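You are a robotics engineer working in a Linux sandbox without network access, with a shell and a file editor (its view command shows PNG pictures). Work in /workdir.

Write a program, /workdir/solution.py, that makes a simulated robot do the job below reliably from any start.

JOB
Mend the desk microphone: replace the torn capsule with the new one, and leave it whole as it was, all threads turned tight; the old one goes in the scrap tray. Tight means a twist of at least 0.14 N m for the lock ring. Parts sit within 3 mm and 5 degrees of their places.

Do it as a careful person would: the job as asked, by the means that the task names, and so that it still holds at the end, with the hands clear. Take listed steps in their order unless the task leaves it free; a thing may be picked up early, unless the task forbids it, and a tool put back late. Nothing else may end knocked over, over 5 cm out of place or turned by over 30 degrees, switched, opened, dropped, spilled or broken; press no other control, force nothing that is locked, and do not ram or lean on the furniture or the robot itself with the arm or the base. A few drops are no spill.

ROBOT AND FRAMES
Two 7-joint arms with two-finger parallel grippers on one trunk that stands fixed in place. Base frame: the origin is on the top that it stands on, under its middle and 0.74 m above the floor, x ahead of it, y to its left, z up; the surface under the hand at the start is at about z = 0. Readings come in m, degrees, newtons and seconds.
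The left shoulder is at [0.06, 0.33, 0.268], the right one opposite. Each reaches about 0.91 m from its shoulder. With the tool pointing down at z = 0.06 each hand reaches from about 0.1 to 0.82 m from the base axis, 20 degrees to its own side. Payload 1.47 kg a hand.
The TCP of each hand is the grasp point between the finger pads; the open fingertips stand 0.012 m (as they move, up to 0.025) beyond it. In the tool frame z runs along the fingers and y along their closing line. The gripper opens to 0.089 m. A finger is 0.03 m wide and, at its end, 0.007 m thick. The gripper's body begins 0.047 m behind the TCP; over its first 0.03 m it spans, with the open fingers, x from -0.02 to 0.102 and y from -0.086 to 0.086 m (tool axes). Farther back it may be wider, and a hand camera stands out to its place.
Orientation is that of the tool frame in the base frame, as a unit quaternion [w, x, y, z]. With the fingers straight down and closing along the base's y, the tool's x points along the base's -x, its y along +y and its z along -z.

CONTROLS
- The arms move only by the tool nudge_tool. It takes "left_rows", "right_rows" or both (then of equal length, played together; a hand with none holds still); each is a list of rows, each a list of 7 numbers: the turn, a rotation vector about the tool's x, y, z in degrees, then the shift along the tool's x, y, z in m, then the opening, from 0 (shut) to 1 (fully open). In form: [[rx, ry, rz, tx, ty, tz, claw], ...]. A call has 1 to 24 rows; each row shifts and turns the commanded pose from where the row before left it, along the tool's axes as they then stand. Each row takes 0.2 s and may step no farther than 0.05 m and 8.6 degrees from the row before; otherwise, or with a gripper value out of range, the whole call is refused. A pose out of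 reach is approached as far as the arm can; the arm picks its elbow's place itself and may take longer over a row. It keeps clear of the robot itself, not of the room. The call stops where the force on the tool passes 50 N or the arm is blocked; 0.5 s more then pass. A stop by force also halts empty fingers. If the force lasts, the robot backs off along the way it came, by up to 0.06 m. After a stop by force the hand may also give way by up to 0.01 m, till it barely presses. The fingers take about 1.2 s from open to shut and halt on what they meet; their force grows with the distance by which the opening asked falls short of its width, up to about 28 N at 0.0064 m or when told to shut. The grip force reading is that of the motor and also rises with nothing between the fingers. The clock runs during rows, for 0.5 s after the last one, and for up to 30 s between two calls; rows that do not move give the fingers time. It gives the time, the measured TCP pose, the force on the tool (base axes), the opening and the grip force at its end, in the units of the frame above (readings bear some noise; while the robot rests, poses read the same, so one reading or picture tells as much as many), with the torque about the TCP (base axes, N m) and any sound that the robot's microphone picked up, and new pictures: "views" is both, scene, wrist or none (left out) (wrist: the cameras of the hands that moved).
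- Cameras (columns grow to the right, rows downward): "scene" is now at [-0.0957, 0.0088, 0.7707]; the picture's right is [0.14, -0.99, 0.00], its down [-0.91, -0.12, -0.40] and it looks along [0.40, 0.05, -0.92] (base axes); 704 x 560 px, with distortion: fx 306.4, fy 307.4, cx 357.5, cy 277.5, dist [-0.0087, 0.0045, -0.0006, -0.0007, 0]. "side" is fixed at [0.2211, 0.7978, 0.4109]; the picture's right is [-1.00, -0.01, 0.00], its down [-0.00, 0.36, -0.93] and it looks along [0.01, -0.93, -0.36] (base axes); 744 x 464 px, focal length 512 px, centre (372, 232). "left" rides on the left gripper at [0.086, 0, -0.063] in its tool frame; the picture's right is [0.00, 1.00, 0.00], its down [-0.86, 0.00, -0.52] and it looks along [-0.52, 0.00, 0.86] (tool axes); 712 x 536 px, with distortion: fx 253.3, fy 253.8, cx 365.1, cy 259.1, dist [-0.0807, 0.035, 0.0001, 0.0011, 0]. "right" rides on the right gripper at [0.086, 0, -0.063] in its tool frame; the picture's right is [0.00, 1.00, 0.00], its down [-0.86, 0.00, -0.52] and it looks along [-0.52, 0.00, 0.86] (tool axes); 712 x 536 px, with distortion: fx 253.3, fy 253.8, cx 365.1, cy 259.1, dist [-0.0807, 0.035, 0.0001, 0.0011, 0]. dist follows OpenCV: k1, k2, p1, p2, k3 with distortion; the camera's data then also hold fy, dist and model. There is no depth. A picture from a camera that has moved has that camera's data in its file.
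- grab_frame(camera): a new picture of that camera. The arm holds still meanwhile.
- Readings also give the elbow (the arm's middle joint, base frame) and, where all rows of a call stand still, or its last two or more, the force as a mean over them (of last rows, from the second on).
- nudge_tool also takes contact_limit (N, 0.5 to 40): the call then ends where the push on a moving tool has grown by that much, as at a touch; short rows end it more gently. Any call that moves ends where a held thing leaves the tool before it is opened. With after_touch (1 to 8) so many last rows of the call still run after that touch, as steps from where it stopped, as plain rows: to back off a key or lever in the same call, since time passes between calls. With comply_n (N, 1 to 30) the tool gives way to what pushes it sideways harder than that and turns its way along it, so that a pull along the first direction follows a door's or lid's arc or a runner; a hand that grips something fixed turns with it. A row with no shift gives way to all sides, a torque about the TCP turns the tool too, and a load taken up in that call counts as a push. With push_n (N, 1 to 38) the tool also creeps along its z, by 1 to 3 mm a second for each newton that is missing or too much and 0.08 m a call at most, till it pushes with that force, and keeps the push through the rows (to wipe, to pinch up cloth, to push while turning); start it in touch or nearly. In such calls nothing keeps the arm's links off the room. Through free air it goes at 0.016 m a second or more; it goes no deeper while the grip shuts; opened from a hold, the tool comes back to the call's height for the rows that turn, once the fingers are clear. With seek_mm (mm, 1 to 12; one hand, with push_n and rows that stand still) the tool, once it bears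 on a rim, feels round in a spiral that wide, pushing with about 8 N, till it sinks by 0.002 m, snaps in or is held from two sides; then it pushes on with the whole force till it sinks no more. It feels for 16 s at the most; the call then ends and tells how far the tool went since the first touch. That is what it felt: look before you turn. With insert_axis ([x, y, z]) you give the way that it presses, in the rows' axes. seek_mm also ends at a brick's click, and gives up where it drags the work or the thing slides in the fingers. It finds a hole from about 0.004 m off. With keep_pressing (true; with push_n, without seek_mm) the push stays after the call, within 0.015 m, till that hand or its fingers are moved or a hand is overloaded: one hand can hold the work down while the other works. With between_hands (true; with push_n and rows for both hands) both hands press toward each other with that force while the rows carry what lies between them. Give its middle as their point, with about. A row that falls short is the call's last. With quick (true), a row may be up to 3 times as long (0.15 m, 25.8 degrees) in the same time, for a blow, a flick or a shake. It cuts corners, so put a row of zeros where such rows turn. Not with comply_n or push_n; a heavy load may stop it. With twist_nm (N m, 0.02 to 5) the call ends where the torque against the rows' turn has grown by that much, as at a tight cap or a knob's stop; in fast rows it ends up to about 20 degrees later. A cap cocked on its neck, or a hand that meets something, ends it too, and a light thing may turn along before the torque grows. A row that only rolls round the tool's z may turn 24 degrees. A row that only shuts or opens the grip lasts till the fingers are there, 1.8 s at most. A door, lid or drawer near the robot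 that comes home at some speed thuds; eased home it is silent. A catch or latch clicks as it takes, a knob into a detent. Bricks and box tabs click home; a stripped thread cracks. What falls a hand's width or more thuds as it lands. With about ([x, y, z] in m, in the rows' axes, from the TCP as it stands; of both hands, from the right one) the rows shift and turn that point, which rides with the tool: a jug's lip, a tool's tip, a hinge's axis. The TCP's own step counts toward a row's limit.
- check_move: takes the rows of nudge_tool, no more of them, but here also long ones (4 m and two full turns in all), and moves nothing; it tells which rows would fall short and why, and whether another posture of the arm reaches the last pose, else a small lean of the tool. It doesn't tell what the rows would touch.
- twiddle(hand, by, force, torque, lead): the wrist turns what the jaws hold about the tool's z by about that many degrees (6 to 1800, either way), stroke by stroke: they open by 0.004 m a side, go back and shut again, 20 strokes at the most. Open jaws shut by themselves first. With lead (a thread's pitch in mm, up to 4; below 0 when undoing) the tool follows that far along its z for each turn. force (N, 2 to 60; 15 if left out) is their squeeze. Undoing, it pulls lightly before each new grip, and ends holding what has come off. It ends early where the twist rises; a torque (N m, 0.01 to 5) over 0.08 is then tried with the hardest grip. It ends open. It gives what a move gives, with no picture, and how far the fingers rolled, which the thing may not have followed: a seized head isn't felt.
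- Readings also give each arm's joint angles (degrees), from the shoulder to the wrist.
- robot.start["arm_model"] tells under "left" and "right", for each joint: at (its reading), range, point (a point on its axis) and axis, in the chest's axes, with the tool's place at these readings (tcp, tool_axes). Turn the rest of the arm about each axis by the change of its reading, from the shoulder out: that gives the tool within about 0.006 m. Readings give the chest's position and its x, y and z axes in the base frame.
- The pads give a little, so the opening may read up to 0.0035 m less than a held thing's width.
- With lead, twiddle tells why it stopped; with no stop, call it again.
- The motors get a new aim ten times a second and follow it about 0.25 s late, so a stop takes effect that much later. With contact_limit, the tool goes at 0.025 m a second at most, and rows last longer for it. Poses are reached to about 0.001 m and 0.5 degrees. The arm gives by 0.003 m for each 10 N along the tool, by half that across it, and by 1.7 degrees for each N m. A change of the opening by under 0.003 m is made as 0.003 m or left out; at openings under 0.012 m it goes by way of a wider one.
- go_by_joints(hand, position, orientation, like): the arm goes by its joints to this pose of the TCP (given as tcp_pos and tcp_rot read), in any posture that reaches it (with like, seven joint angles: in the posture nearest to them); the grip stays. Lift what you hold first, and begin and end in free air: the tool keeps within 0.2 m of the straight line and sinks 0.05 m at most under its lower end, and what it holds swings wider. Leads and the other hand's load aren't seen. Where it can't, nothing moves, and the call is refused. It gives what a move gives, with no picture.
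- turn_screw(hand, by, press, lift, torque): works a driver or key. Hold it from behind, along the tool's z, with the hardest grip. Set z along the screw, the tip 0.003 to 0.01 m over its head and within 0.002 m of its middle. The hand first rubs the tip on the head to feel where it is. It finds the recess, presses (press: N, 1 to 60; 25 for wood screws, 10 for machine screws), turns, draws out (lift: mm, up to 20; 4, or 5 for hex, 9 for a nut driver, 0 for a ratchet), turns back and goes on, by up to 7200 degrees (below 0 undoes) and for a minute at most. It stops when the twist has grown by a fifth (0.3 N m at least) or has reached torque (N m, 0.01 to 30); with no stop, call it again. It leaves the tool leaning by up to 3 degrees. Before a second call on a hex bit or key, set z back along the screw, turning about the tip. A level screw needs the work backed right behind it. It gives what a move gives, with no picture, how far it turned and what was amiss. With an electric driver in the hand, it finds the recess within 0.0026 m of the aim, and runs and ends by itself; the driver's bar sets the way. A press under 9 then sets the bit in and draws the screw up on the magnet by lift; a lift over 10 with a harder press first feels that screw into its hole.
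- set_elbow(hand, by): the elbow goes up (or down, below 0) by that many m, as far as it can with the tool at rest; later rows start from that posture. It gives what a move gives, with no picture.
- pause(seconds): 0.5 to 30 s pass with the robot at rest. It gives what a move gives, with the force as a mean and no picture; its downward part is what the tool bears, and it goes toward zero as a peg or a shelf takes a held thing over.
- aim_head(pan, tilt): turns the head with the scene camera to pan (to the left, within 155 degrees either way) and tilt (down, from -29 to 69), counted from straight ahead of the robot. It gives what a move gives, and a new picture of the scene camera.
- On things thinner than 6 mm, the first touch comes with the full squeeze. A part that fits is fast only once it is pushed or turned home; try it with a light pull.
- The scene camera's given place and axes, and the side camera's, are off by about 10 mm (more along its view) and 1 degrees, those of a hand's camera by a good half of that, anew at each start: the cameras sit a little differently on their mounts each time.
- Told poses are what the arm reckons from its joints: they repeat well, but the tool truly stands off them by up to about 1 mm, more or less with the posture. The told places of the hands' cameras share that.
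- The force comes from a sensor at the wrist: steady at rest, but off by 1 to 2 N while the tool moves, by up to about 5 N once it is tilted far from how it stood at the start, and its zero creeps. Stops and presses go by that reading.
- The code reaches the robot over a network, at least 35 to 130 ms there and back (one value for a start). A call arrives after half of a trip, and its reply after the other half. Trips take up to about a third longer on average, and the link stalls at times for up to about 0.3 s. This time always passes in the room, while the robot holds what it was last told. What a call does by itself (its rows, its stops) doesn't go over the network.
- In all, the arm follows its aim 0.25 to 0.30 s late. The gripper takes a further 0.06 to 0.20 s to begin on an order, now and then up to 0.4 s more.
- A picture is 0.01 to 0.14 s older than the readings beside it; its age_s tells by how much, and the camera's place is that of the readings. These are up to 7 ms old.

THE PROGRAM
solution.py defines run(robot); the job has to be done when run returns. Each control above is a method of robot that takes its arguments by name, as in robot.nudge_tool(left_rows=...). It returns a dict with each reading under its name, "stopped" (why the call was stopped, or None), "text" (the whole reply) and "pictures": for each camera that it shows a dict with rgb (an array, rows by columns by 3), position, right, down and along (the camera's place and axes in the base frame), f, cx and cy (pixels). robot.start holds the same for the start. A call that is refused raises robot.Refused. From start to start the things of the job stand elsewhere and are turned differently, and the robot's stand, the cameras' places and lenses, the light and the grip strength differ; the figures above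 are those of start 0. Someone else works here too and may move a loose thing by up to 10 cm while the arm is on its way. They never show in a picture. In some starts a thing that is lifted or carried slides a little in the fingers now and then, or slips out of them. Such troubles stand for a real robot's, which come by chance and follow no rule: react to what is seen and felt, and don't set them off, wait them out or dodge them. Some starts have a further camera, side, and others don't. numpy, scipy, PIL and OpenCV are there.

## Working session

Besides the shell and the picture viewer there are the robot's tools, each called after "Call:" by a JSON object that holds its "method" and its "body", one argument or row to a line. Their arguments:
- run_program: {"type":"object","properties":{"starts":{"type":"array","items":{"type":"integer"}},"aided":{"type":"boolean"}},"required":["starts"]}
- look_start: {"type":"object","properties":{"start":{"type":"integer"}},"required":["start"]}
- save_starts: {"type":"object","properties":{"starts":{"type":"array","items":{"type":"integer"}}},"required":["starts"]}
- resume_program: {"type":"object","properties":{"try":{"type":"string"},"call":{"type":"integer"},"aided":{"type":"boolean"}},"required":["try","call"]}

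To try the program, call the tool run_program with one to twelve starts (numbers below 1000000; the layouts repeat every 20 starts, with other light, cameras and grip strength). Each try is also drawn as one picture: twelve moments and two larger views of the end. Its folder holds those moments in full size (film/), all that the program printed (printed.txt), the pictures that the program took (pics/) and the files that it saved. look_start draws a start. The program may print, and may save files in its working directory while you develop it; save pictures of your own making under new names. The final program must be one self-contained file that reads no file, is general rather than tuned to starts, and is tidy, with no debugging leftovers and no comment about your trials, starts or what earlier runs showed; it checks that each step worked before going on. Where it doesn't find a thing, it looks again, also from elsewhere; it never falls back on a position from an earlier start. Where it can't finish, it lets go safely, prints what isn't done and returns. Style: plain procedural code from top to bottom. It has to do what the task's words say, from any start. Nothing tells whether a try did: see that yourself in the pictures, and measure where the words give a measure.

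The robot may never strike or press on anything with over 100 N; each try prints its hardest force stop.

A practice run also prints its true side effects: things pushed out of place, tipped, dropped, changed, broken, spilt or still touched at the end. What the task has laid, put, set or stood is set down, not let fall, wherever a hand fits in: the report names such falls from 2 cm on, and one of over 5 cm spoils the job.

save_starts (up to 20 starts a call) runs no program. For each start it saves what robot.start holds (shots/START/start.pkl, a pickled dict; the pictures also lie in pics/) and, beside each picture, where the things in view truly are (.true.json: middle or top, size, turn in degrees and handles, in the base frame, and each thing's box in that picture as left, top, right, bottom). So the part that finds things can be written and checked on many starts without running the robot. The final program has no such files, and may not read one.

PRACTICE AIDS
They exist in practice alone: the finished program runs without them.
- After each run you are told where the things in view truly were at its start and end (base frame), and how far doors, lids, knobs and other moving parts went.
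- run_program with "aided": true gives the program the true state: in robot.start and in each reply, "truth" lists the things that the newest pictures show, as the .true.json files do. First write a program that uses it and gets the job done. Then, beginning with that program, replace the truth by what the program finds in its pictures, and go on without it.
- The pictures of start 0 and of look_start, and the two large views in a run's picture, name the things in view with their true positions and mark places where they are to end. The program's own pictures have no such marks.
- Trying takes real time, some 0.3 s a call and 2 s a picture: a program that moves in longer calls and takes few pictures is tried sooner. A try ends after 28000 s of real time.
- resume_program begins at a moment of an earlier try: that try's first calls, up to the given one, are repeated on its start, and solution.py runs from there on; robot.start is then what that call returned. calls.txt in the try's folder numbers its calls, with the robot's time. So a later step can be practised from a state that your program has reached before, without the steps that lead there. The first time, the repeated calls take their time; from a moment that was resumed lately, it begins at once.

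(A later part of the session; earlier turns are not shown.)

```bash
cd /workdir && wc -l main.py && sed -n 1,420p main.py
```

```text
809 main.py
"""Mend the desk microphone: take it apart, scrap the torn capsule, fit the new one, close it again."""
import cv2
import numpy as np
from scipy.spatial.transform import Rotation

RING, GRILLE, SCREEN = 'lock ring', 'mesh grille', 'pop screen'
NEW, TORN = 'new capsule', 'torn capsule'
MIC, TRAY, LEAFLET = 'microphone body', 'scrap tray', 'microphone leaflet'

# Sizes in m. hold: the TCP over the part's foot in a grip from above. seat: the foot's height on the
# microphone. waist: where, from its foot, a part that lies on its side is taken.
PARTS = {
    RING: dict(width=0.057, height=0.016, hold=0.030, seat=0.077, waist=0.008),
    GRILLE: dict(width=0.044, height=0.066, hold=0.044, seat=0.086, waist=0.033),
    SCREEN: dict(width=0.037, height=0.050, hold=0.036, seat=0.092, waist=0.025),
    NEW: dict(width=0.028, height=0.038, hold=0.037, seat=0.098, waist=0.024),
    TORN: dict(width=0.028, height=0.038, hold=0.037, seat=0.098, waist=0.024),
}
CAPSULE_THICKNESS = 0.012
PITCH = 0.001
THREAD_LENGTH = 0.003
TIGHT = 0.21                        # N m, half as much again as the job asks for
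FULL_OPENING = 0.089
HOVER = 0.215                       # TCP height at which a held part clears the whole microphone
CLOSE = 0.175                       # TCP height for a close look at the capsule's seat
LEAN_TO_TAKE, LEAN_TO_STAND = -55, 35   # a quarter turn between them stands a lying part up
UP = np.array([0.0, 0.0, 1.0])
SIDE = {'right': 1, 'left': -1}
READY = np.array([25.0, -15, 0, 64, 0, 131, 0])     # joint angles: the hand high up, the table in plain view
IDLE = np.array([70.0, -10, 0, 45, 0, 70, 0])       # joint angles: out of the other arm's way

bot = {}        # the robot, its last readings, the hand at work and what that holds
things = {}     # what is on the table: name -> pos (z = 0), yaw and, for the parts, lying
stack = []      # the parts that are on the microphone, the innermost first


class Trouble(Exception):
    """A step did not work out."""


class Lost(Trouble):
    """A thing is not where it was taken to be."""

    def __init__(self, name, why):
        super().__init__(why)
        self.name = name


# ---------------------------------------------------------------- geometry

def heading(yaw):
    return np.array([np.cos(np.radians(yaw)), np.sin(np.radians(yaw)), 0.0])


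def bearing(vector):
    return np.degrees(np.arctan2(vector[1], vector[0]))


def tool(yaw, lean=0):
    """Fingers down, the hand camera looking along yaw; a lean above 0 puts the camera underneath."""
    return Rotation.from_euler('ZY', [yaw, -lean], degrees=True).as_matrix() @ np.diag([-1.0, 1.0, -1.0])


def yaw_of(R):
    return bearing(np.cross(R[:, 1], UP))


def at_height(p, z):
    return np.array([p[0], p[1], z])


def fingertip(opening):
    """How far the fingertips stand beyond the TCP."""
    return np.sqrt(0.055 ** 2 - (opening / 2 - 0.009) ** 2) - 0.030


def other(hand):
    return 'left' if hand == 'right' else 'right'


def shoulder(hand):
    return at_height(bot['arms'][hand]['point'][0], 0)


def chain(hand, q):
    """Points on the joints' axes, those axes, and the tool's pose, for the joint angles q."""
    arm = bot['arms'][hand]
    turns = Rotation.from_rotvec(arm['axis'] * (q - arm['at'])[:, None], degrees=True).as_matrix()
    R, shift, points, axes = np.eye(3), np.zeros(3), [], []
    for turn, axis, point in zip(turns, arm['axis'], arm['point']):
        points.append(R @ point + shift)
        axes.append(R @ axis)
        shift = shift + R @ (point - turn @ point)
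        R = R @ turn
    return np.array(points), np.array(axes), R @ arm['tcp'] + shift, R @ arm['tool_axes'].T


def posture(hand, p, R, q=None):
    """Joint angles for a tool pose, near q or else with the elbow up; None if out of reach."""
    if q is None:
        way = bearing(p - shoulder(hand))
        roll = (way - yaw_of(R)) % 360 - 180
        q = np.array([SIDE[hand] * way, 0, 0, 120, 0, 60, SIDE[hand] * roll])
    low, high = bot['arms'][hand]['range'].T
    willing = np.array([1, 1, 0.03, 1, 1, 1, 1])
    for _ in range(20):
        points, axes, p_now, R_now = chain(hand, q)
        error = np.r_[p - p_now, 0.2 * Rotation.from_matrix(R @ R_now.T).as_rotvec()]
        if np.linalg.norm(error) < 0.0005:
            return q
        J = np.vstack([np.cross(axes, p_now - points).T, 0.2 * axes.T]) * willing
        step = willing * np.degrees(J.T @ np.linalg.solve(J @ J.T + 1e-4 * np.eye(6), error))
        q = np.clip(q + step / max(1, np.abs(step).max() / 30), low + 3, high - 3)
    return None


# ---------------------------------------------------------------- what is in the way

def shoulder_posts(hand, turn):
    """An arm's column and the housing that stands out from its inner side."""
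    base = shoulder(hand)
    bulge = base + 0.07 * heading(SIDE[hand] * (turn + 90))
    return [(*base[:2], 0.055, 0, 0.33), (*bulge[:2], 0.055, 0.2, 0.36)]


def thing_posts(name):
    """A thing as upright cylinders: x, y, radius, bottom, top."""
    thing = things[name]
    pos = thing['pos']
    if name == MIC:
        return [(*pos[:2], 0.066, 0, 0.02), (*pos[:2], 0.029, 0, 0.152)]
    along, across = heading(thing['yaw']), heading(thing['yaw'] + 90)
    if name == TRAY:
        return [(*(pos + a * along + b * across)[:2], 0.028, 0, 0.025)
                for a in (-0.04, 0, 0.04) for b in (-0.025, 0.025)]
    if name == LEAFLET:
        return [(*(pos + a * along + b * across)[:2], 0.03, 0, min(0.27, 1.4 * b + 0.035))
                for a in np.linspace(-0.19, 0.19, 11) for b in (0.025, 0.06, 0.095, 0.13, 0.17)]
    part = PARTS[name]
    if thing['lying']:
        return [(*pos[:2], np.hypot(part['width'], part['height']) / 2, 0, part['width'])]
    return [(*pos[:2], part['width'] / 2, 0, part['height'])]


def posts(hand, but=None):
    """All that a hand has to keep clear of: the mast, the resting arm and the things on the table."""
    found = [(0, 0, 0.04, 0, 0.12), (-0.025, 0, 0.035, 0, 0.2), (-0.05, 0, 0.035, 0, 0.35), (-0.09, 0, 0.05, 0, 0.9)]
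    found += shoulder_posts(other(hand), IDLE[0])
    found += bot['clutter']
    for name in things:
        if name != but:
            found += thing_posts(name)
    return found


def clearance(hand, q, obstacles, opening, load=False):
    """The least gap between the obstacles and the hand, the wrist and the forearm."""
    points, _, p, R = chain(hand, q)
    finger, knuckle = opening / 2 + 0.004, opening / 2 + 0.024
    balls = [(x, s * y, z, r) for s in (-1, 1) for x, y, z, r in (
        (0.007, finger, 0.006, 0.01), (-0.007, finger, 0.006, 0.01), (0, knuckle, -0.03, 0.018),
        (0, 0.025, -0.085, 0.038), (0.082, 0.028, -0.07, 0.022))]
    balls += [(0.05, 0, -0.11, 0.02), (0, 0, -0.14, 0.042), (0, 0, -0.19, 0.045), (0, 0, -0.25, 0.05)]
    if load:
        balls.append((0, 0, 0.018, 0.03))
    balls = np.array(balls)
    forearm = points[5] + np.outer([0, 0.25, 0.5], points[3] - points[5])
    centres = np.vstack([p + balls[:, :3] @ R.T, forearm])
    radii = np.r_[balls[:, 3], 0.065, 0.055, 0.055]
    post = np.array(obstacles + shoulder_posts(hand, q[0]))
    aside = np.linalg.norm(centres[:, None, :2] - post[:, :2], axis=2) - post[:, 2]
    beyond = np.maximum(post[:, 3] - centres[:, 2:], centres[:, 2:] - post[:, 4])
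    gap = np.hypot(np.maximum(aside, 0), np.maximum(beyond, 0)) + np.minimum(np.maximum(aside, beyond), 0)
    walls = np.minimum(0.66 - centres[:, 0], 0.62 - np.abs(centres[:, 1]))
    return (np.minimum(gap.min(axis=1), walls) - radii).min()


def ease(hand, p, R, top, but=None, opening=0.07):
    """How freely a hand comes straight down from top to a pose: up to 0.03, below 0 if it can't."""
    obstacles = posts(hand, but)
    low, high = bot['arms'][hand]['range'].T
    q, worst = None, 0.03
    for z in np.linspace(top, p[2], 3):
        q = posture(hand, at_height(p, z), R, q)
        if q is None:
            return -1
        slack = min((q - low).min(), (high - q).min(), abs(q[5]) - 6, q[3] - 30)
        worst = min(worst, clearance(hand, q, obstacles, opening), 0.002 * (slack - 3))
        if worst < 0:
            break
    return worst


def easiest(options, rate, enough=0.02, least=0.004):
    """The first option that is rated enough, else the best that can be done at all, else None."""
    best, best_rating = None, least
    for option in options:
        rating = rate(option)
        if rating >= enough:
            return option
        if rating > best_rating:
            best, best_rating = option, rating
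    return best


def yaws_for(hand, p, step=30):
    """Yaws of a hand over p, those first that leave its wrist the most play."""
    middle = bearing(p - shoulder(hand)) + 180
    return [middle + turn for turn in sorted(range(-150, 151, step), key=abs)]


def bare_spots(hand, near, but=None):
    """Places on the table with room around them, in the hand's good reach, the nearest first."""
    spots = np.array([(x, y, 0) for x in np.arange(0.08, 0.56, 0.03) for y in np.arange(-0.42, 0.43, 0.03)])
    post = np.array([post for post in posts(hand, but) + shoulder_posts(hand, 0) if post[3] < 0.1])
    room = (np.linalg.norm(spots[:, None, :2] - post[:, :2], axis=2) - post[:, 2]).min(axis=1)
    reach = np.linalg.norm(spots - shoulder(hand), axis=1)
    cost = np.linalg.norm(spots - near, axis=1) + 10 * np.maximum(0, 0.07 - room) + np.maximum(0, 0.2 - spots[:, 0])
    return [spots[i] for i in np.argsort(cost) if room[i] > 0.045 and 0.26 < reach[i] < 0.62]


# ---------------------------------------------------------------- moving

def reading(name):
    return np.array(bot['reply'][bot['hand'] + '_' + name], float)


def pose():
    w, x, y, z = reading('tcp_rot')
    return reading('tcp_pos'), Rotation.from_quat([x, y, z, w]).as_matrix()


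def act(control, **arguments):
    """Call a control, keep its readings, and notice when the held part is gone."""
    bot['reply'] = getattr(bot['robot'], control)(**arguments)
    bot['snapped'] |= 'snap' in bot['reply']['text'].partition('heard:')[2]
    held = bot['held']
    if held and reading('opening') < 0.004:
        bot['held'] = None
        raise Lost(held['name'], 'the %s slipped out of the fingers' % held['name'])
    return bot['reply']


def nudge(rows, **options):
    """Play rows (turn and shift) with the present grip; tells why they were stopped, if they were."""
    rows = [[*map(float, row), bot['claw'][bot['hand']]] for row in rows]
    for first in range(0, len(rows), 24):
        stopped = act('nudge_tool', **{bot['hand'] + '_rows': rows[first:first + 24]}, **options)['stopped']
        if stopped:
            return stopped
    return None


def stay(rows, **options):
    return nudge([[0] * 6] * rows, **options)


def move(p, R=None, step=0.04, **options):
    """Go straight to a pose. Tells whether something stopped the hand on the way."""
    p0, R0 = pose()
    turn = np.zeros(3) if R is None else Rotation.from_matrix(R0.T @ R).as_rotvec(degrees=True)
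    count = int(max(np.linalg.norm(p - p0) / step, np.linalg.norm(turn) / 8)) + 1
    turned = R0 @ Rotation.from_rotvec(np.outer(np.arange(count), turn) / count, degrees=True).as_matrix()
    stopped = nudge([[*turn / count, *R_row.T @ (p - p0) / count] for R_row in turned], **options)
    if not options and (stopped or np.linalg.norm(pose()[0] - p) > 0.008):
        raise Trouble('the %s hand was held up on its way' % bot['hand'])
    return bool(stopped)


def rise(z):
    p = pose()[0]
    if p[2] < z - 0.005:
        move(at_height(p, z))


def roll(degrees, lead=0.0, step=20, **options):
    count = int(np.ceil(abs(degrees) / step))
    return nudge([[0, 0, degrees / count, 0, 0, lead * degrees / 360 / count]] * count, **options)


def jaws(opening, **options):
    """Open or shut the fingers; gives the opening that they come to."""
    bot['claw'][bot['hand']] = float(min(1.0, opening / FULL_OPENING))
    stay(1, **options)
    return float(reading('opening'))


def swing(q):
    """Go by the joints to the posture q."""
    p, R = chain(bot['hand'], q)[2:]
    x, y, z, w = Rotation.from_matrix(R).as_quat()
    try:
        act('go_by_joints', hand=bot['hand'], position=p.tolist(), orientation=[w, x, y, z], like=q.tolist())
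    except bot['robot'].Refused as refusal:
        raise Trouble('the %s arm found no way (%s)' % (bot['hand'], refusal))
    if np.linalg.norm(pose()[0] - p) > 0.01:
        raise Trouble('the %s arm was held up on its way' % bot['hand'])


def routes(hand, q, p, R, near):
    """Ways from the posture q to a pose, as a height to rise to and the postures to pass; low ones first."""
    p0, R0 = chain(hand, q)[2:]
    goal = posture(hand, p, R, near)
    if goal is None:
        return
    for height in (0, 0.14, HOVER, 0.3):
        first = posture(hand, at_height(p0, max(p0[2], height)), R0, q)
        last = posture(hand, at_height(p, max(p[2], height)), R, goal)
        if first is None or last is None:
            continue
        yield height, [first, last]
        middle = (first + last) / 2
        p_mid, R_mid = chain(hand, middle)[2:]
        inward = heading(bearing(shoulder(hand) - p_mid))
        for shift in (0.05 * UP, 0.1 * inward, 0.1 * inward + 0.08 * UP, 0.2 * inward, -0.08 * inward):
            by_way = posture(hand, p_mid + shift, R_mid, middle)
            if by_way is not None:
                yield height, [first, by_way, last]


def travel(p, R, near=None):
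    """Take the hand through free air to a pose, by a route that keeps clear of everything."""
    hand = bot['hand']
    obstacles, opening = posts(hand) + [(0, 0, 2, -1, 0)], float(reading('opening'))

    def gap(route):
        stops = route[1]
        return min(clearance(hand, a + (b - a) * part, obstacles, opening, bot['held'])
                   for a, b in zip(stops, stops[1:]) for part in np.linspace(0, 1, 13))

    route = easiest(routes(hand, reading('joint angles'), p, R, near), gap, enough=0.014, least=-0.004)
    if route is None:
        raise Trouble('the %s hand has no clear way' % hand)
    rise(route[0])
    for q in route[1][1:]:
        swing(q)
    if route[0] > p[2]:
        move(p, R)


def rest(hand, q=READY):
    """Raise an arm over its own shoulder."""
    bot['hand'] = hand
    if pose()[0][2] < 0.55:
        travel(*chain(hand, READY)[2:], READY)
    if np.abs(reading('joint angles') - q).max() > 10:
        swing(q)


def use(hand):
    """Put a hand to work; the other one rests with its shoulder housing turned away from the table."""
    if bot['working'] != hand:
        rest(other(hand))
        rest(hand)
        rest(other(hand), IDLE)
    bot['hand'] = bot['working'] = hand
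    if hand not in bot['mounts']:
        calibrate()


# ---------------------------------------------------------------- seeing (stubs)

# ---------------------------------------------------------------- taking and putting down

def fly_over(pos, height=HOVER, yaws=None):
    """Take the hand at work to where its camera has a good view of a place on the table."""
    hand = bot['hand']
    outward = heading(bearing(pos - shoulder(hand)))
    views = ((at_height(pos + aside * outward, height), tool(yaw))
             for aside in (0, -0.06, 0.06, -0.12, 0.12) for yaw in yaws or yaws_for(hand, pos))
    view = easiest(views, lambda view: ease(hand, *view, height), enough=0.012)
    if view is None:
        raise Trouble('the %s hand finds no place to look from' % hand)
    travel(*view)


def look_at(name):
    fly_over(things[name]['pos'])
    measure(name)


def has_moved(before, now):
    return np.linalg.norm(now['pos'] - before['pos']) > 0.015 or now.get('lying') != before.get('lying')


def grip_width(name, lying=False):
    return CAPSULE_THICKNESS if name in (NEW, TORN) and not lying else PARTS[name]['width']


def wide_enough(name):
    return PARTS[name]['width'] + 0.02


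def grips_from_above(hand, name, thing):
    """Poses in which a hand that points down holds a part that stands or lies so on the table."""
    part = PARTS[name]
    p = at_height(thing['pos'], part['hold'])
    if thing['lying']:
        p[2] = max(0.002, part['width'] / 2 - 0.014) + fingertip(part['width'])
    yaws = yaws_for(hand, p)
    if thing['lying'] or name in (NEW, TORN):
        yaws = sorted((thing['yaw'], thing['yaw'] + 180), key=lambda yaw: -np.cos(np.radians(yaw - yaws[0])))
    return [(p, tool(yaw)) for yaw in yaws]


def leaning_grips(hand, name, thing):
    """The pose that takes a lying part from its head's side, the fingers' low corners just off the table."""
    R = tool(thing['yaw'], LEAN_TO_TAKE)
    corner = R @ [-0.015, 0, fingertip(PARTS[name]['width'])]
    return [(at_height(thing['pos'], 0.0015) - corner, R)] if thing['lying'] else []


def rate_grip(hand, name, grip):
    return ease(hand, *grip, HOVER, but=name, opening=wide_enough(name))


def rate_taking(hand, name, thing, grips):
    return max((rate_grip(hand, name, grip) for grip in grips(hand, name, thing)[:5]), default=-1)
```

```bash
cd /workdir && sed -n 420,900p main.py
```

```text
def close_on(name, lying=False):
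    """Shut the fingers and check that they have met this part."""
    if abs(jaws(0) - grip_width(name, lying)) > 0.003:
        jaws(wide_enough(name))
        raise Lost(name, 'the fingers did not close on the %s' % name)


def note_held(name, anchor, lying=False, lean=0, twist=0):
    """Keep what is needed to put the part down: the point of it that will meet the table, and its turn."""
    p, R = pose()
    bot['held'] = dict(name=name, anchor=R.T @ (anchor - p), lying=lying, lean=lean, twist=twist)


def take_from_table(name, grips):
    """Take a part by the easiest of its grips, after a close look that shows it still there."""
    hand, part, before = bot['hand'], PARTS[name], things[name]
    grip = easiest(grips(hand, name, before), lambda grip: rate_grip(hand, name, grip), least=0)
    if grip is None:
        raise Trouble('the %s hand cannot get at the %s' % (hand, name))
    jaws(wide_enough(name))
    top = part['width'] if before['lying'] else part['height']
    close_view = (at_height(before['pos'], top + 0.065), tool(yaw_of(grip[1])))
    if ease(hand, *close_view, HOVER) > 0.004:
        travel(*close_view)
        measure(name)
    else:
        look_at(name)
    thing = things[name]
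    if has_moved(before, thing):
        raise Trouble('the %s is not where it was' % name)
    p, R = max(grips(hand, name, thing), key=lambda option: np.trace(option[1].T @ grip[1]))
    if grips is leaning_grips or np.linalg.norm((p - pose()[0])[:2]) > 0.02:
        travel(p + 0.07 * UP, R)
    move(p + min(0.03, top) * UP, R)
    if move(p, R, contact_limit=4) and pose()[0][2] > p[2] + 0.003:
        raise Trouble('the fingers met something over the %s' % name)
    close_on(name, thing['lying'])
    if grips is leaning_grips:
        axis = CAPSULE_THICKNESS / 2 if name in (NEW, TORN) else part['width'] / 2
        foot = at_height(thing['pos'], axis) - part['waist'] * heading(thing['yaw'])
        note_held(name, foot, lean=LEAN_TO_STAND, twist=90)
    else:
        note_held(name, thing['pos'], thing['lying'], twist=thing['yaw'] - yaw_of(R) if thing['lying'] else 0)
    del things[name]
    move(p + 0.05 * UP)


def put_down(p, R):
    """Lower the held part until it bears at about this pose, let go and draw the hand up."""
    name = bot['held']['name']
    travel(p + 0.06 * UP, R)
    move(p + 0.02 * UP, R)
    for limit in (2, 4):
        if move(p - 0.012 * UP, R, step=0.01, contact_limit=limit) and pose()[0][2] < p[2] + 0.003:
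            break
    bot['held'] = None
    jaws(float(reading('opening')) + 0.024)
    rise(PARTS[name]['height'] + 0.065)


def set_aside(taker):
    """Put the held part on a bare place of the table from which the hand named can go on with it."""
    hand, held = bot['hand'], bot['held']
    name, next_grips = held['name'], leaning_grips if held['lying'] else grips_from_above

    def placing(spot, yaw):
        R = tool(yaw, held['lean'])
        return spot - R @ held['anchor'], R, dict(pos=spot, yaw=yaw + held['twist'], lying=held['lying'])

    def rate(option):
        rating = rate_grip(hand, name, option[:2])
        return min(rating, rate_taking(taker, name, option[2], next_grips)) if rating > 0.004 else rating

    spots = bare_spots(hand, at_height(pose()[0], 0))
    option = easiest((placing(spot, yaw) for spot in spots[:80] for yaw in yaws_for(hand, spot, 50)[:5]), rate)
    if option is None:
        raise Trouble('no room for the %s' % name)
    put_down(*option[:2])
    things[name] = option[2]


def make_ready(name):
    """See to it that a part stands where the fitting hand can take it from above."""
    while things[name]['lying'] or rate_taking(bot['fitter'], name, things[name], grips_from_above) < 0.008:
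        ways = [(hand, grips) for grips in (leaning_grips, grips_from_above)
                for hand in (bot['working'], other(bot['working']))]
        way = easiest(ways, lambda way: rate_taking(way[0], name, things[name], way[1]), enough=0.012, least=0)
        if way is None:
            raise Trouble('no hand can get at the %s' % name)
        use(way[0])
        take_from_table(name, way[1])
        set_aside(way[0] if bot['held']['lying'] else bot['fitter'])
        if way[1] is leaning_grips:
            look_at(name)


# ---------------------------------------------------------------- work on the microphone

def rate_at_microphone(hand, yaw):
    grip = at_height(things[MIC]['pos'], PARTS[RING]['seat'] + PARTS[RING]['hold'])
    return ease(hand, grip, tool(yaw), HOVER, but=MIC, opening=0.075)


def free_turn(hand):
    """The first and the last yaw of the longest stroke that a hand can make around the microphone."""
    middle = yaws_for(hand, things[MIC]['pos'])[0]
    best = run = []
    for yaw in middle + np.arange(-135, 136, 15):
        run = run + [yaw] if rate_at_microphone(hand, yaw) > 0.008 else []
        best = max(best, run, key=len)
    return (best[0], best[-1]) if best else (middle, middle)


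def choose_fitter():
    """The hand with the most room around the microphone; the right one if that has enough."""
    strokes = {hand: np.ptp(free_turn(hand)) for hand in SIDE}
    bot['fitter'] = 'right' if strokes['right'] >= min(200, strokes['left']) else 'left'
    if strokes[bot['fitter']] < 45:
        raise Trouble('no hand has room to work on the microphone')
    use(bot['fitter'])


def hover_over_microphone(name):
    """Bring the hand over the microphone, turned as this part needs it, and measure the microphone anew."""
    hand, before = bot['hand'], things[MIC]
    low, high = free_turn(hand)
    yaw = (low + high) / 2
    if name in (NEW, TORN) and before['yaw'] is not None:
        yaws = sorted((before['yaw'], before['yaw'] + 180), key=lambda option: -np.cos(np.radians(option - yaw)))
        yaw = easiest(yaws, lambda option: rate_at_microphone(hand, option), least=0)
    if yaw is None or low == high:
        raise Trouble('the %s hand has no room at the microphone' % hand)
    travel(at_height(before['pos'], HOVER), tool(yaw))
    measure(MIC)
    if has_moved(before, things[MIC]):
        things[MIC]['yaw'] = None
        raise Trouble('the microphone is not where it was')
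    if name in (NEW, TORN):
        move(at_height(things[MIC]['pos'], CLOSE), tool(yaw))
        measure_blade()
        turn = (things[MIC]['yaw'] - yaw + 90) % 180 - 90
        if abs(turn) > 15:
            return hover_over_microphone(name)
        yaw += turn
    return tool(yaw)


def reach_for(name):
    """Bring the open fingers around a part that is on the microphone."""
    part = PARTS[name]
    jaws(wide_enough(name))
    R = hover_over_microphone(name)
    grip = at_height(things[MIC]['pos'], part['seat'] + part['hold'])
    move(at_height(grip, CLOSE), R)
    if move(grip, R, contact_limit=4) and pose()[0][2] > grip[2] + 0.012:
        raise Trouble('the fingers met something over the %s' % name)


def holds_fast():
    """Pull lightly at what is gripped."""
    return bool(nudge([[0, 0, 0, 0, 0, -0.0005]] * 10, contact_limit=2.5))


def grip_ring(yaw):
    """Open the fingers, turn the hand to this yaw around the ring, and grip it again."""
    jaws(wide_enough(RING))
    middle = yaws_for(bot['hand'], things[MIC]['pos'])[0]
    now = middle + (yaw_of(pose()[1]) - middle + 180) % 360 - 180
    if abs(now - yaw) > 1:
        roll(now - yaw)
    move(at_height(things[MIC]['pos'], PARTS[RING]['seat'] + PARTS[RING]['hold'] + THREAD_LENGTH / 2), tool(yaw))
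    close_on(RING)


def unscrew():
    """Undo the ring stroke by stroke. The strokes are cut so that it comes free in the middle of one."""
    low, high = free_turn(bot['hand'])
    whole = 360 * THREAD_LENGTH / PITCH
    count = np.ceil(whole / (high - low) - 0.5) + 0.5
    for _ in range(int(2 * count)):
        grip_ring(low)
        roll(-whole / count, PITCH)
        if not holds_fast():
            return
    raise Trouble('the lock ring does not come off')


def pull_capsule():
    """Let the hand settle on the capsule's faces, then pull with less than the microphone weighs."""
    stay(6, comply_n=1)
    things[MIC]['yaw'] = yaw_of(pose()[1])
    if nudge([[0, 0, 0, 0, 0, -0.001]] * 20, contact_limit=21):
        raise Trouble('the capsule does not come off')


def take_off(name):
    """Take a part off the microphone and lift it clear."""
    reach_for(name)
    if name == RING:
        unscrew()
    else:
        close_on(name)
    if name in (NEW, TORN):
        pull_capsule()
    note_held(name, pose()[0] - PARTS[name]['hold'] * UP)
    stack.remove(name)
    if move(at_height(pose()[0], HOVER), contact_limit=10):
        raise Trouble('the %s is caught on the microphone' % name)


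def feel_way_in(seated):
    """While the TCP is over this height, feel round for the way down, for as long as that gains depth."""
    for _ in range(4):
        height = pose()[0][2]
        if height < seated + 0.002:
            return
        stay(3, push_n=7, seek_mm=4)
        if pose()[0][2] > height - 0.0015:
            stay(4, push_n=1, comply_n=1)
            return


def press_home():
    """Push the capsule onto its blade, harder each time, until it snaps in; then try it with a pull."""
    for force in (12, 20, 28, 34, 38):
        if bot['snapped']:
            break
        stay(12, push_n=force, comply_n=2)
    stay(8, push_n=1, comply_n=1)
    if not holds_fast():
        raise Trouble('the new capsule has not gone home')


def put_on(name):
    """Lower the held part onto its seat and let go. It may hang a little lower in the fingers than it was taken."""
    R = hover_over_microphone(name)
    seat = PARTS[name]['seat'] + {RING: THREAD_LENGTH, NEW: 0.002}.get(name, 0)
    p = at_height(things[MIC]['pos'], seat) - R @ bot['held']['anchor']
    bot['snapped'] = False
    move(at_height(p, pose()[0][2] - 0.005), R)
    move(p - 0.008 * UP, R, contact_limit=2)
    feel_way_in(p[2])
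    if pose()[0][2] > p[2] + (0.004 if name == NEW else 0.012):
        raise Trouble('the %s does not go onto its seat' % name)
    if name == NEW:
        press_home()
    bot['held'] = None
    stack.append(name)
    jaws(wide_enough(name))


def is_seated(name):
    """Feel with the shut fingertips whether the part's top is at its proper height."""
    top = PARTS[name]['seat'] + PARTS[name]['height'] + fingertip(0)
    move(at_height(things[MIC]['pos'], top + 0.02))
    jaws(0)
    move(at_height(things[MIC]['pos'], top - 0.006), step=0.003, contact_limit=2)
    return abs(pose()[0][2] - top) < 0.0025


def tighten():
    """Run the ring down its thread, then draw it up in small steps until the twist is right."""
    low, high = free_turn(bot['hand'])
    caught = False
    for _ in range(int(720 * THREAD_LENGTH / PITCH / (high - low)) + 1):
        grip_ring(high)
        if roll(high - low, PITCH, step=12, twist_nm=0.12):
            break
        caught = caught or holds_fast()
        if not caught:
            feel_way_in(0)
    grip_ring(high)
    for _ in range(20):
        roll(2)
        if reading('wrist_torque')[2] >= TIGHT:
            jaws(wide_enough(RING))
            return
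    raise Trouble('the lock ring does not get tight')


# ---------------------------------------------------------------- the steps of the job

def remove(name):
    if name in stack:
        choose_fitter()
        take_off(name)
    if bot['held'] and name != TORN:
        set_aside(bot['fitter'])


def tray_pose(hand, anchor):
    """The easiest pose that sets a held part on the tray's floor, upright if possible."""
    pos = at_height(things[TRAY]['pos'], 0.003)
    poses = ((pos - tool(yaw, lean) @ anchor, tool(yaw, lean))
             for lean in (0, -20, 20, -35, 35) for yaw in yaws_for(hand, pos))
    return easiest(poses, lambda option: ease(hand, *option, 0.12, but=TRAY, opening=0.04), enough=0.012)


def scrap(name):
    if not bot['held']:
        takers = [hand for hand in SIDE if tray_pose(hand, [0, 0, PARTS[name]['hold']])]
        use(max(takers or SIDE, key=lambda hand: rate_taking(hand, name, things[name], grips_from_above)))
        take_from_table(name, grips_from_above)
    before = things[TRAY]
    if tray_pose(bot['hand'], bot['held']['anchor']):
        look_at(TRAY)
    if has_moved(before, things[TRAY]):
        look_at(TRAY)
    target = tray_pose(bot['hand'], bot['held']['anchor'])
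    if target is None:
        set_aside(other(bot['hand']))
        raise Trouble('the tray is out of reach')
    put_down(*target)
    look_at(TRAY)


def fit(name):
    if name not in stack:
        make_ready(name)
        choose_fitter()
        take_from_table(name, grips_from_above)
        put_on(name)
    elif name == RING:
        reach_for(RING)
    if name == RING:
        tighten()
    elif not is_seated(name):
        take_off(name)
        raise Trouble('the %s did not sit right' % name)
    rise(HOVER)


STEPS = [(make_ready, NEW, 'stand the new capsule up'),
         (remove, RING, 'unscrew the lock ring'),
         (remove, GRILLE, 'take off the grille'),
         (remove, SCREEN, 'take off the pop screen'),
         (remove, TORN, 'pull off the torn capsule'),
         (scrap, TORN, 'put the torn capsule in the scrap tray'),
         (fit, NEW, 'fit the new capsule'),
         (fit, SCREEN, 'put the pop screen back'),
         (fit, GRILLE, 'put the grille back'),
         (fit, RING, 'screw the lock ring tight')]


def recover(trouble):
    """After a step has failed: draw the hand clear, put down what it holds, and find what is lost."""
    if not bot['held']:
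        jaws(min(FULL_OPENING, float(reading('opening')) + 0.02))
    rise(HOVER)
    if bot['held']:
        set_aside(bot['fitter'])
    if isinstance(trouble, Lost):
        search(trouble.name)


def begin(robot):
    """Read the arms' geometry and take both hands up, out of the head camera's view."""
    start = robot.start
    bot.update(robot=robot, reply=start, arms={}, mounts={}, claw=dict.fromkeys(SIDE, 1.0), working=None, held=None,
               snapped=False, clutter=[])
    things.clear()
    stack[:] = [TORN, SCREEN, GRILLE, RING]
    for hand in SIDE:
        arm = bot['arms'][hand] = {key: np.array(value, float) for key, value in start['arm_model'][hand].items()}
        arm['point'] += start['chest position']
        arm['tcp'] += start['chest position']
    for hand in sorted(SIDE, key=lambda hand: -SIDE[hand] * start[hand + '_tcp_pos'][1]):
        bot['hand'] = hand
        rise(0.42)
        swing(READY)


def run(robot):
    begin(robot)
    survey()
    choose_fitter()
    for number, (step, name, words) in enumerate(STEPS):
        for _ in range(6):
            try:
                step(name)
                break
            except Trouble as trouble:
                print('Could not %s yet: %s.' % (words, trouble))
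                recover(trouble)
        else:
            print('Not done: %s.' % '; '.join(words for _, _, words in STEPS[number:]))
            return
    rest(bot['hand'])
    print('The microphone is mended.')
```

```bash
cd /workdir && cat dev/wrap.py dev/data.py dev/brief.py dev/mont.py && cat solution.py && ls runs dev my | head -120
```

```text
"""Development wrapper: logs calls, and can replace main's vision by the truth."""
import sys, pickle, os, traceback, time, numpy as np
sys.path.insert(0, '/workdir')
import main as m
np.set_printoptions(precision=4, suppress=True, linewidth=200)
SAVE = True
class Proxy:
    def __init__(s, robot):
        s.robot = robot; s.start = robot.start; s.Refused = robot.Refused; s.n = 0; s.truth = {}; s.tag = ''
    def __getattr__(s, name):
        def f(**k):
            fr = [x.name for x in traceback.extract_stack()[:-1] if x.filename.endswith('main.py') and x.name not in ('act', 'nudge', 'run', 'stay')]
            try:
                r = getattr(s.robot, name)(**k)
            except s.robot.Refused as e:
                s.n += 1; print(s.n, 'REFUSED', name, '>'.join(fr), str(e)[:200]); raise
            s.n += 1
            h = k.get('hand') or ('left' if 'left_rows' in k else 'right' if 'right_rows' in k else m.bot['hand'])
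            o = {a: b for a, b in k.items() if a not in ('left_rows', 'right_rows', 'hand', 'position', 'orientation', 'like')}
            if h + '_tcp_pos' in r:
                snd = [l for l in r['text'].split('\n') if 'heard' in l]
                w, x, y, z = r[h + '_tcp_rot']; R = m.Rotation.from_quat([x, y, z, w]).as_matrix()
                print(f"{s.n} [{r['clock']:.0f}] {h[0]} {'>'.join(fr[-4:])} {' '.join(f'{a}={b}' for a, b in o.items())} p={np.array(r[h+'_tcp_pos'])} y={m.yaw_of(R):.0f} F={r[h+'_contact_force']} Tz={r[h+'_wrist_torque'][2]} op={r[h+'_opening']}",
                      ('STOP ' + r['stopped'].split('): ')[-1][:60]) if r['stopped'] else '', *snd, 'SHORT' if 'short' in r['text'] else '')
            if 'truth' in r and r.get('pictures'):
                s.truth = {t['name']: {'centre': t.get('top'), 'tilt': 0, 'foot_top_z': 0, **t} for t in r['truth']}
            if SAVE and r.get('pictures'):
                for cam, pic in r['pictures'].items():
                    meta = dict(cam=cam, call=s.n, where=fr, truth=r.get('truth'), stack=list(m.stack), held=m.bot['held'], things={a: dict(b) for a, b in m.things.items()},
                                reply={a: b for a, b in {**m.bot['reply'], **r}.items() if a not in ('pictures', 'truth')}, pic={a: b for a, b in pic.items() if a != 'rgb'}, tag=s.tag)
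                    pickle.dump(meta, open(f'meta_{s.n + 1:03d}_{cam}.pkl', 'wb'))
            return r
        return f

def from_truth(name, t):
    c = m.at_height(t['centre'], 0)
    if name == m.LEAFLET:
        return dict(pos=c - m.heading(t['yaw'] + 90) * t['size'][1] / 2, yaw=t['yaw'])
    if name in (m.MIC, m.TRAY):
        return dict(pos=c, yaw=t['yaw'])
    if 45 < t['tilt'] < 135:
        u = t['yaw'] - 90
        return dict(pos=c + (m.PARTS[name]['waist'] - m.PARTS[name]['height'] / 2) * m.heading(u), yaw=u, lying=True)
    return dict(pos=c, yaw=t['yaw'], lying=False)
def show(name):
    t = m.bot['robot'].truth.get(name)
    print('    TRUTH', name, t and (t['centre'], 'yaw', t['yaw'], 'tilt', t['tilt'], t['foot_top_z']))
def t_survey():
    m.act('aim_head', pan=0, tilt=66)
    T = m.bot['robot'].truth
    import layouts
    L = min((layouts.truth(i) for i in range(20)), key=lambda L: np.linalg.norm(np.array(L[m.MIC]['centre']) - T[m.MIC]['centre']))
    T = {**L, **T}
    for n in (m.MIC, m.TRAY, m.LEAFLET, m.NEW):
        show(n); m.things[n] = from_truth(n, T[n])
def t_measure(name):
    m.bot['robot'].tag = name
    m.bot['robot'].grab_frame(camera=m.bot['hand']); show(name)
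    if m.bot['held']:
        t = m.bot['robot'].truth.get(m.bot['held']['name']); p, R = m.pose()
        if t: print('    HELD', t['name'], 'centre in tool', 1000 * R.T @ (t['centre'] - p), 'tilt', t['tilt'], 'yaw-hand', round(t['yaw'] - m.yaw_of(R)))
    if name not in m.bot['robot'].truth:
        raise m.Lost(name, 'not seen')
    new = from_truth(name, m.bot['robot'].truth[name])
    if name == m.MIC: new['yaw'] = m.things[name]['yaw']
    m.things[name] = new
def t_measure_blade():
    m.bot['robot'].tag = 'blade'
    m.bot['robot'].grab_frame(camera=m.bot['hand']); show(m.MIC)
    m.things[m.MIC]['yaw'] = m.bot['robot'].truth[m.MIC]['yaw'] + (np.random.choice([-5, 5]) if m.TORN in m.stack else 0)
def t_search(name):
    m.bot['robot'].tag = 'search ' + name
    m.bot['robot'].grab_frame(camera=m.bot['hand']); show(name)
    for h in (m.bot['hand'], m.other(m.bot['hand'])): m.rest(h)
    m.bot['working'] = None
    m.bot['robot'].grab_frame(camera='scene'); show(name)
    t = m.bot['robot'].truth.get(name)
    if name in m.stack: m.stack.remove(name)
    if name in m.PARTS and (t is None or t['foot_top_z'][0] > 0.05): m.stack.append(name)
    else: m.things[name] = from_truth(name, t)
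    m.use(m.bot['fitter'])
def t_calibrate():
    hand = m.bot['hand']; m.bot['mounts'][hand] = 0
    middle = m.yaws_for(hand, m.things[m.MIC]['pos'])[0]
    for turn, height in ((-120, .3), (-120, m.HOVER), (0, m.HOVER), (0, .3), (120, .3), (120, m.HOVER)):
        m.fly_over(m.things[m.MIC]['pos'], height, [middle + turn + d for d in (0, -25, 25, -50, 50)]); t_measure(m.MIC)
def pull_capsule():
    m.stay(6, comply_n=1)
    m.things[m.MIC]['yaw'] = m.yaw_of(m.pose()[1])
    for limit in (7, 11, 15, 18, 21):
        if not m.nudge([[0, 0, 0, 0, 0, -0.001]] * 16, contact_limit=limit): print('PULL below', limit); return
    raise m.Trouble('the capsule does not come off')
def aided(*names):
    for n in names: setattr(m, n, globals()['t_' + n])
def run(robot):
    t0 = time.process_time()
    P = Proxy(robot)
    try:
        m.run(P)
    except Exception:
        traceback.print_exc(file=sys.stdout)
    print('END calls', P.n, 'clock', m.bot['reply']['clock'], 'cpu %.0f' % (time.process_time() - t0))
import glob, pickle, cv2, os, numpy as np
def load(run):
    metas = sorted(glob.glob(f'{run}/meta_*.pkl'), key=lambda f: int(f.split('_')[-2]))
    pics = [f for f in sorted(glob.glob(f'{run}/pics/*.png'), key=lambda f: int(os.path.basename(f).split('_')[0])) if not os.path.basename(f).startswith('000')]
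    out = []
    for a, b in zip(metas, pics):
        d = pickle.load(open(a, 'rb')); assert d['cam'] in b, (a, b)
        d['file'] = b; d['pic']['rgb'] = cv2.imread(b)[:, :, ::-1].copy()
        d['T'] = {t['name']: {'centre': t.get('top'), 'tilt': 0, **t} for t in d['truth'] or []}
        out.append(d)
    return out
import sys, re
for run in sys.argv[1:]:
    print('==', run)
    for l in open(run + '/printed.txt'):
        l = re.sub(r' +', ' ', l.rstrip()).replace('the force on the tool changed by as much as was asked; the c', 'force').replace('hover_over_microphone', 'hom').replace('take_from_table', 'tft')
        if (not l[:1].isdigit() and not l.startswith(' TRUTH')) or re.search('REFUSED|SHORT|seek_mm|heard|is_seated>move contact|put_on>move contact|pull_capsule|put_down>move contact', l) or ('STOP' in l and not re.search('holds_fast|twist|contact_limit=(7|11|15|18)', l)):
            print(l[:190])
import sys,glob
from PIL import Image, ImageDraw
# mont.py out cols scale l,t,r,b|- files
out,cols,sc,crop=sys.argv[1],int(sys.argv[2]),float(sys.argv[3]),sys.argv[4]
ims=[]
for f in sys.argv[5:]:
    im=Image.open(f).convert('RGB')
    if crop!='-': im=im.crop(tuple(int(v) for v in crop.split(',')))
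    im=im.resize((int(im.width*sc),int(im.height*sc)),Image.BICUBIC)
    ImageDraw.Draw(im).text((3,3),'/'.join(f.split('/')[-3::2]),fill=(255,255,0))
    ims.append(im)
w=max(i.width for i in ims);h=max(i.height for i in ims)
W=Image.new('RGB',(w*cols,h*((len(ims)+cols-1)//cols)))
for k,im in enumerate(ims): W.paste(im,((k%cols)*w,(k//cols)*h))
W.save(out)
import sys, re, pickle
sys.path.insert(0, '/workdir/dev')
import wrap, numpy as np
m = wrap.m
def run(robot):
    m.begin(robot); m.bot['mounts'] = dict(left=0, right=0)
    out = []
    for hand in ('left', 'right'):
        m.use(hand); m.jaws(0.077)
        centre = np.array([.27, 0, .215]); m.travel(centre, m.tool(m.yaws_for(hand, centre)[0]))
        p0, R0 = m.pose(); y0 = m.yaw_of(R0); s = m.SIDE[hand]
        targets = [('other', m.shoulder(m.other(hand)), -s * b) for b in (20, 45, 70, 95)] + [('own', m.shoulder(hand), s * b) for b in (0, 45, 90)] + [('mast', np.zeros(3), s * b) for b in (-70, 0, 70)]
        for what, base, b in (targets if hand == 'left' else targets[1:3] + targets[5:6]):
            for z in (.03, .107, .215):
                for turn in (-135, -90, -45, 0, 45, 90, 135):
                    u = m.heading(b); far = .28 if what != 'mast' else .22
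                    a = m.at_height(base + far * u, z); yaw = m.yaws_for(hand, base + .18 * u)[0] + turn
                    d = (yaw - y0 - turn + 180) % 360 - 180 + turn
                    R = m.tool(yaw)
                    rows = [[0, 0, 0, *(R0.T @ (m.at_height(centre, max(z, .15)) - p0))], [0, 0, -d, *(R0.T @ (a - m.at_height(centre, max(z, .15))))]] + [[0, 0, 0, *(R.T @ -u * .01)]] * 20
                    t = robot.check_move(**{hand + '_rows': [[*map(float, r), .865] for r in rows]})['text']
                    k = re.search(r'\(row (\d+): ([^;]*)', t)
                    out.append((hand, what, b, z, turn, yaw, a, u, (int(k.group(1)), k.group(2)) if k else None, t))
        m.bot['hand'] = hand
    pickle.dump(out, open('probe.pkl', 'wb')); print(len(out), out[5])
dev:
__pycache__
base.py
brief.py
data.py
kin.py
layouts.py
mock.py
mont.py
tab.py
wrap.py

my:
a.png
b.png
leaf.png
m.png
m1.png
scenes.png
scenes0.png
scenes1.png
tops.png

runs:
002_start0
003_start0
004_start0
005_start0
006_start0
007_start0
008_start0
009_start0
010_start0
011_start0
012_start0
013_start0
014_start0
015_start0
016_start0
017_start0
018_start0
019_start0
020_start0
021_start0
025_start0
026_start10
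026_start7
026_start8
027_start2
```

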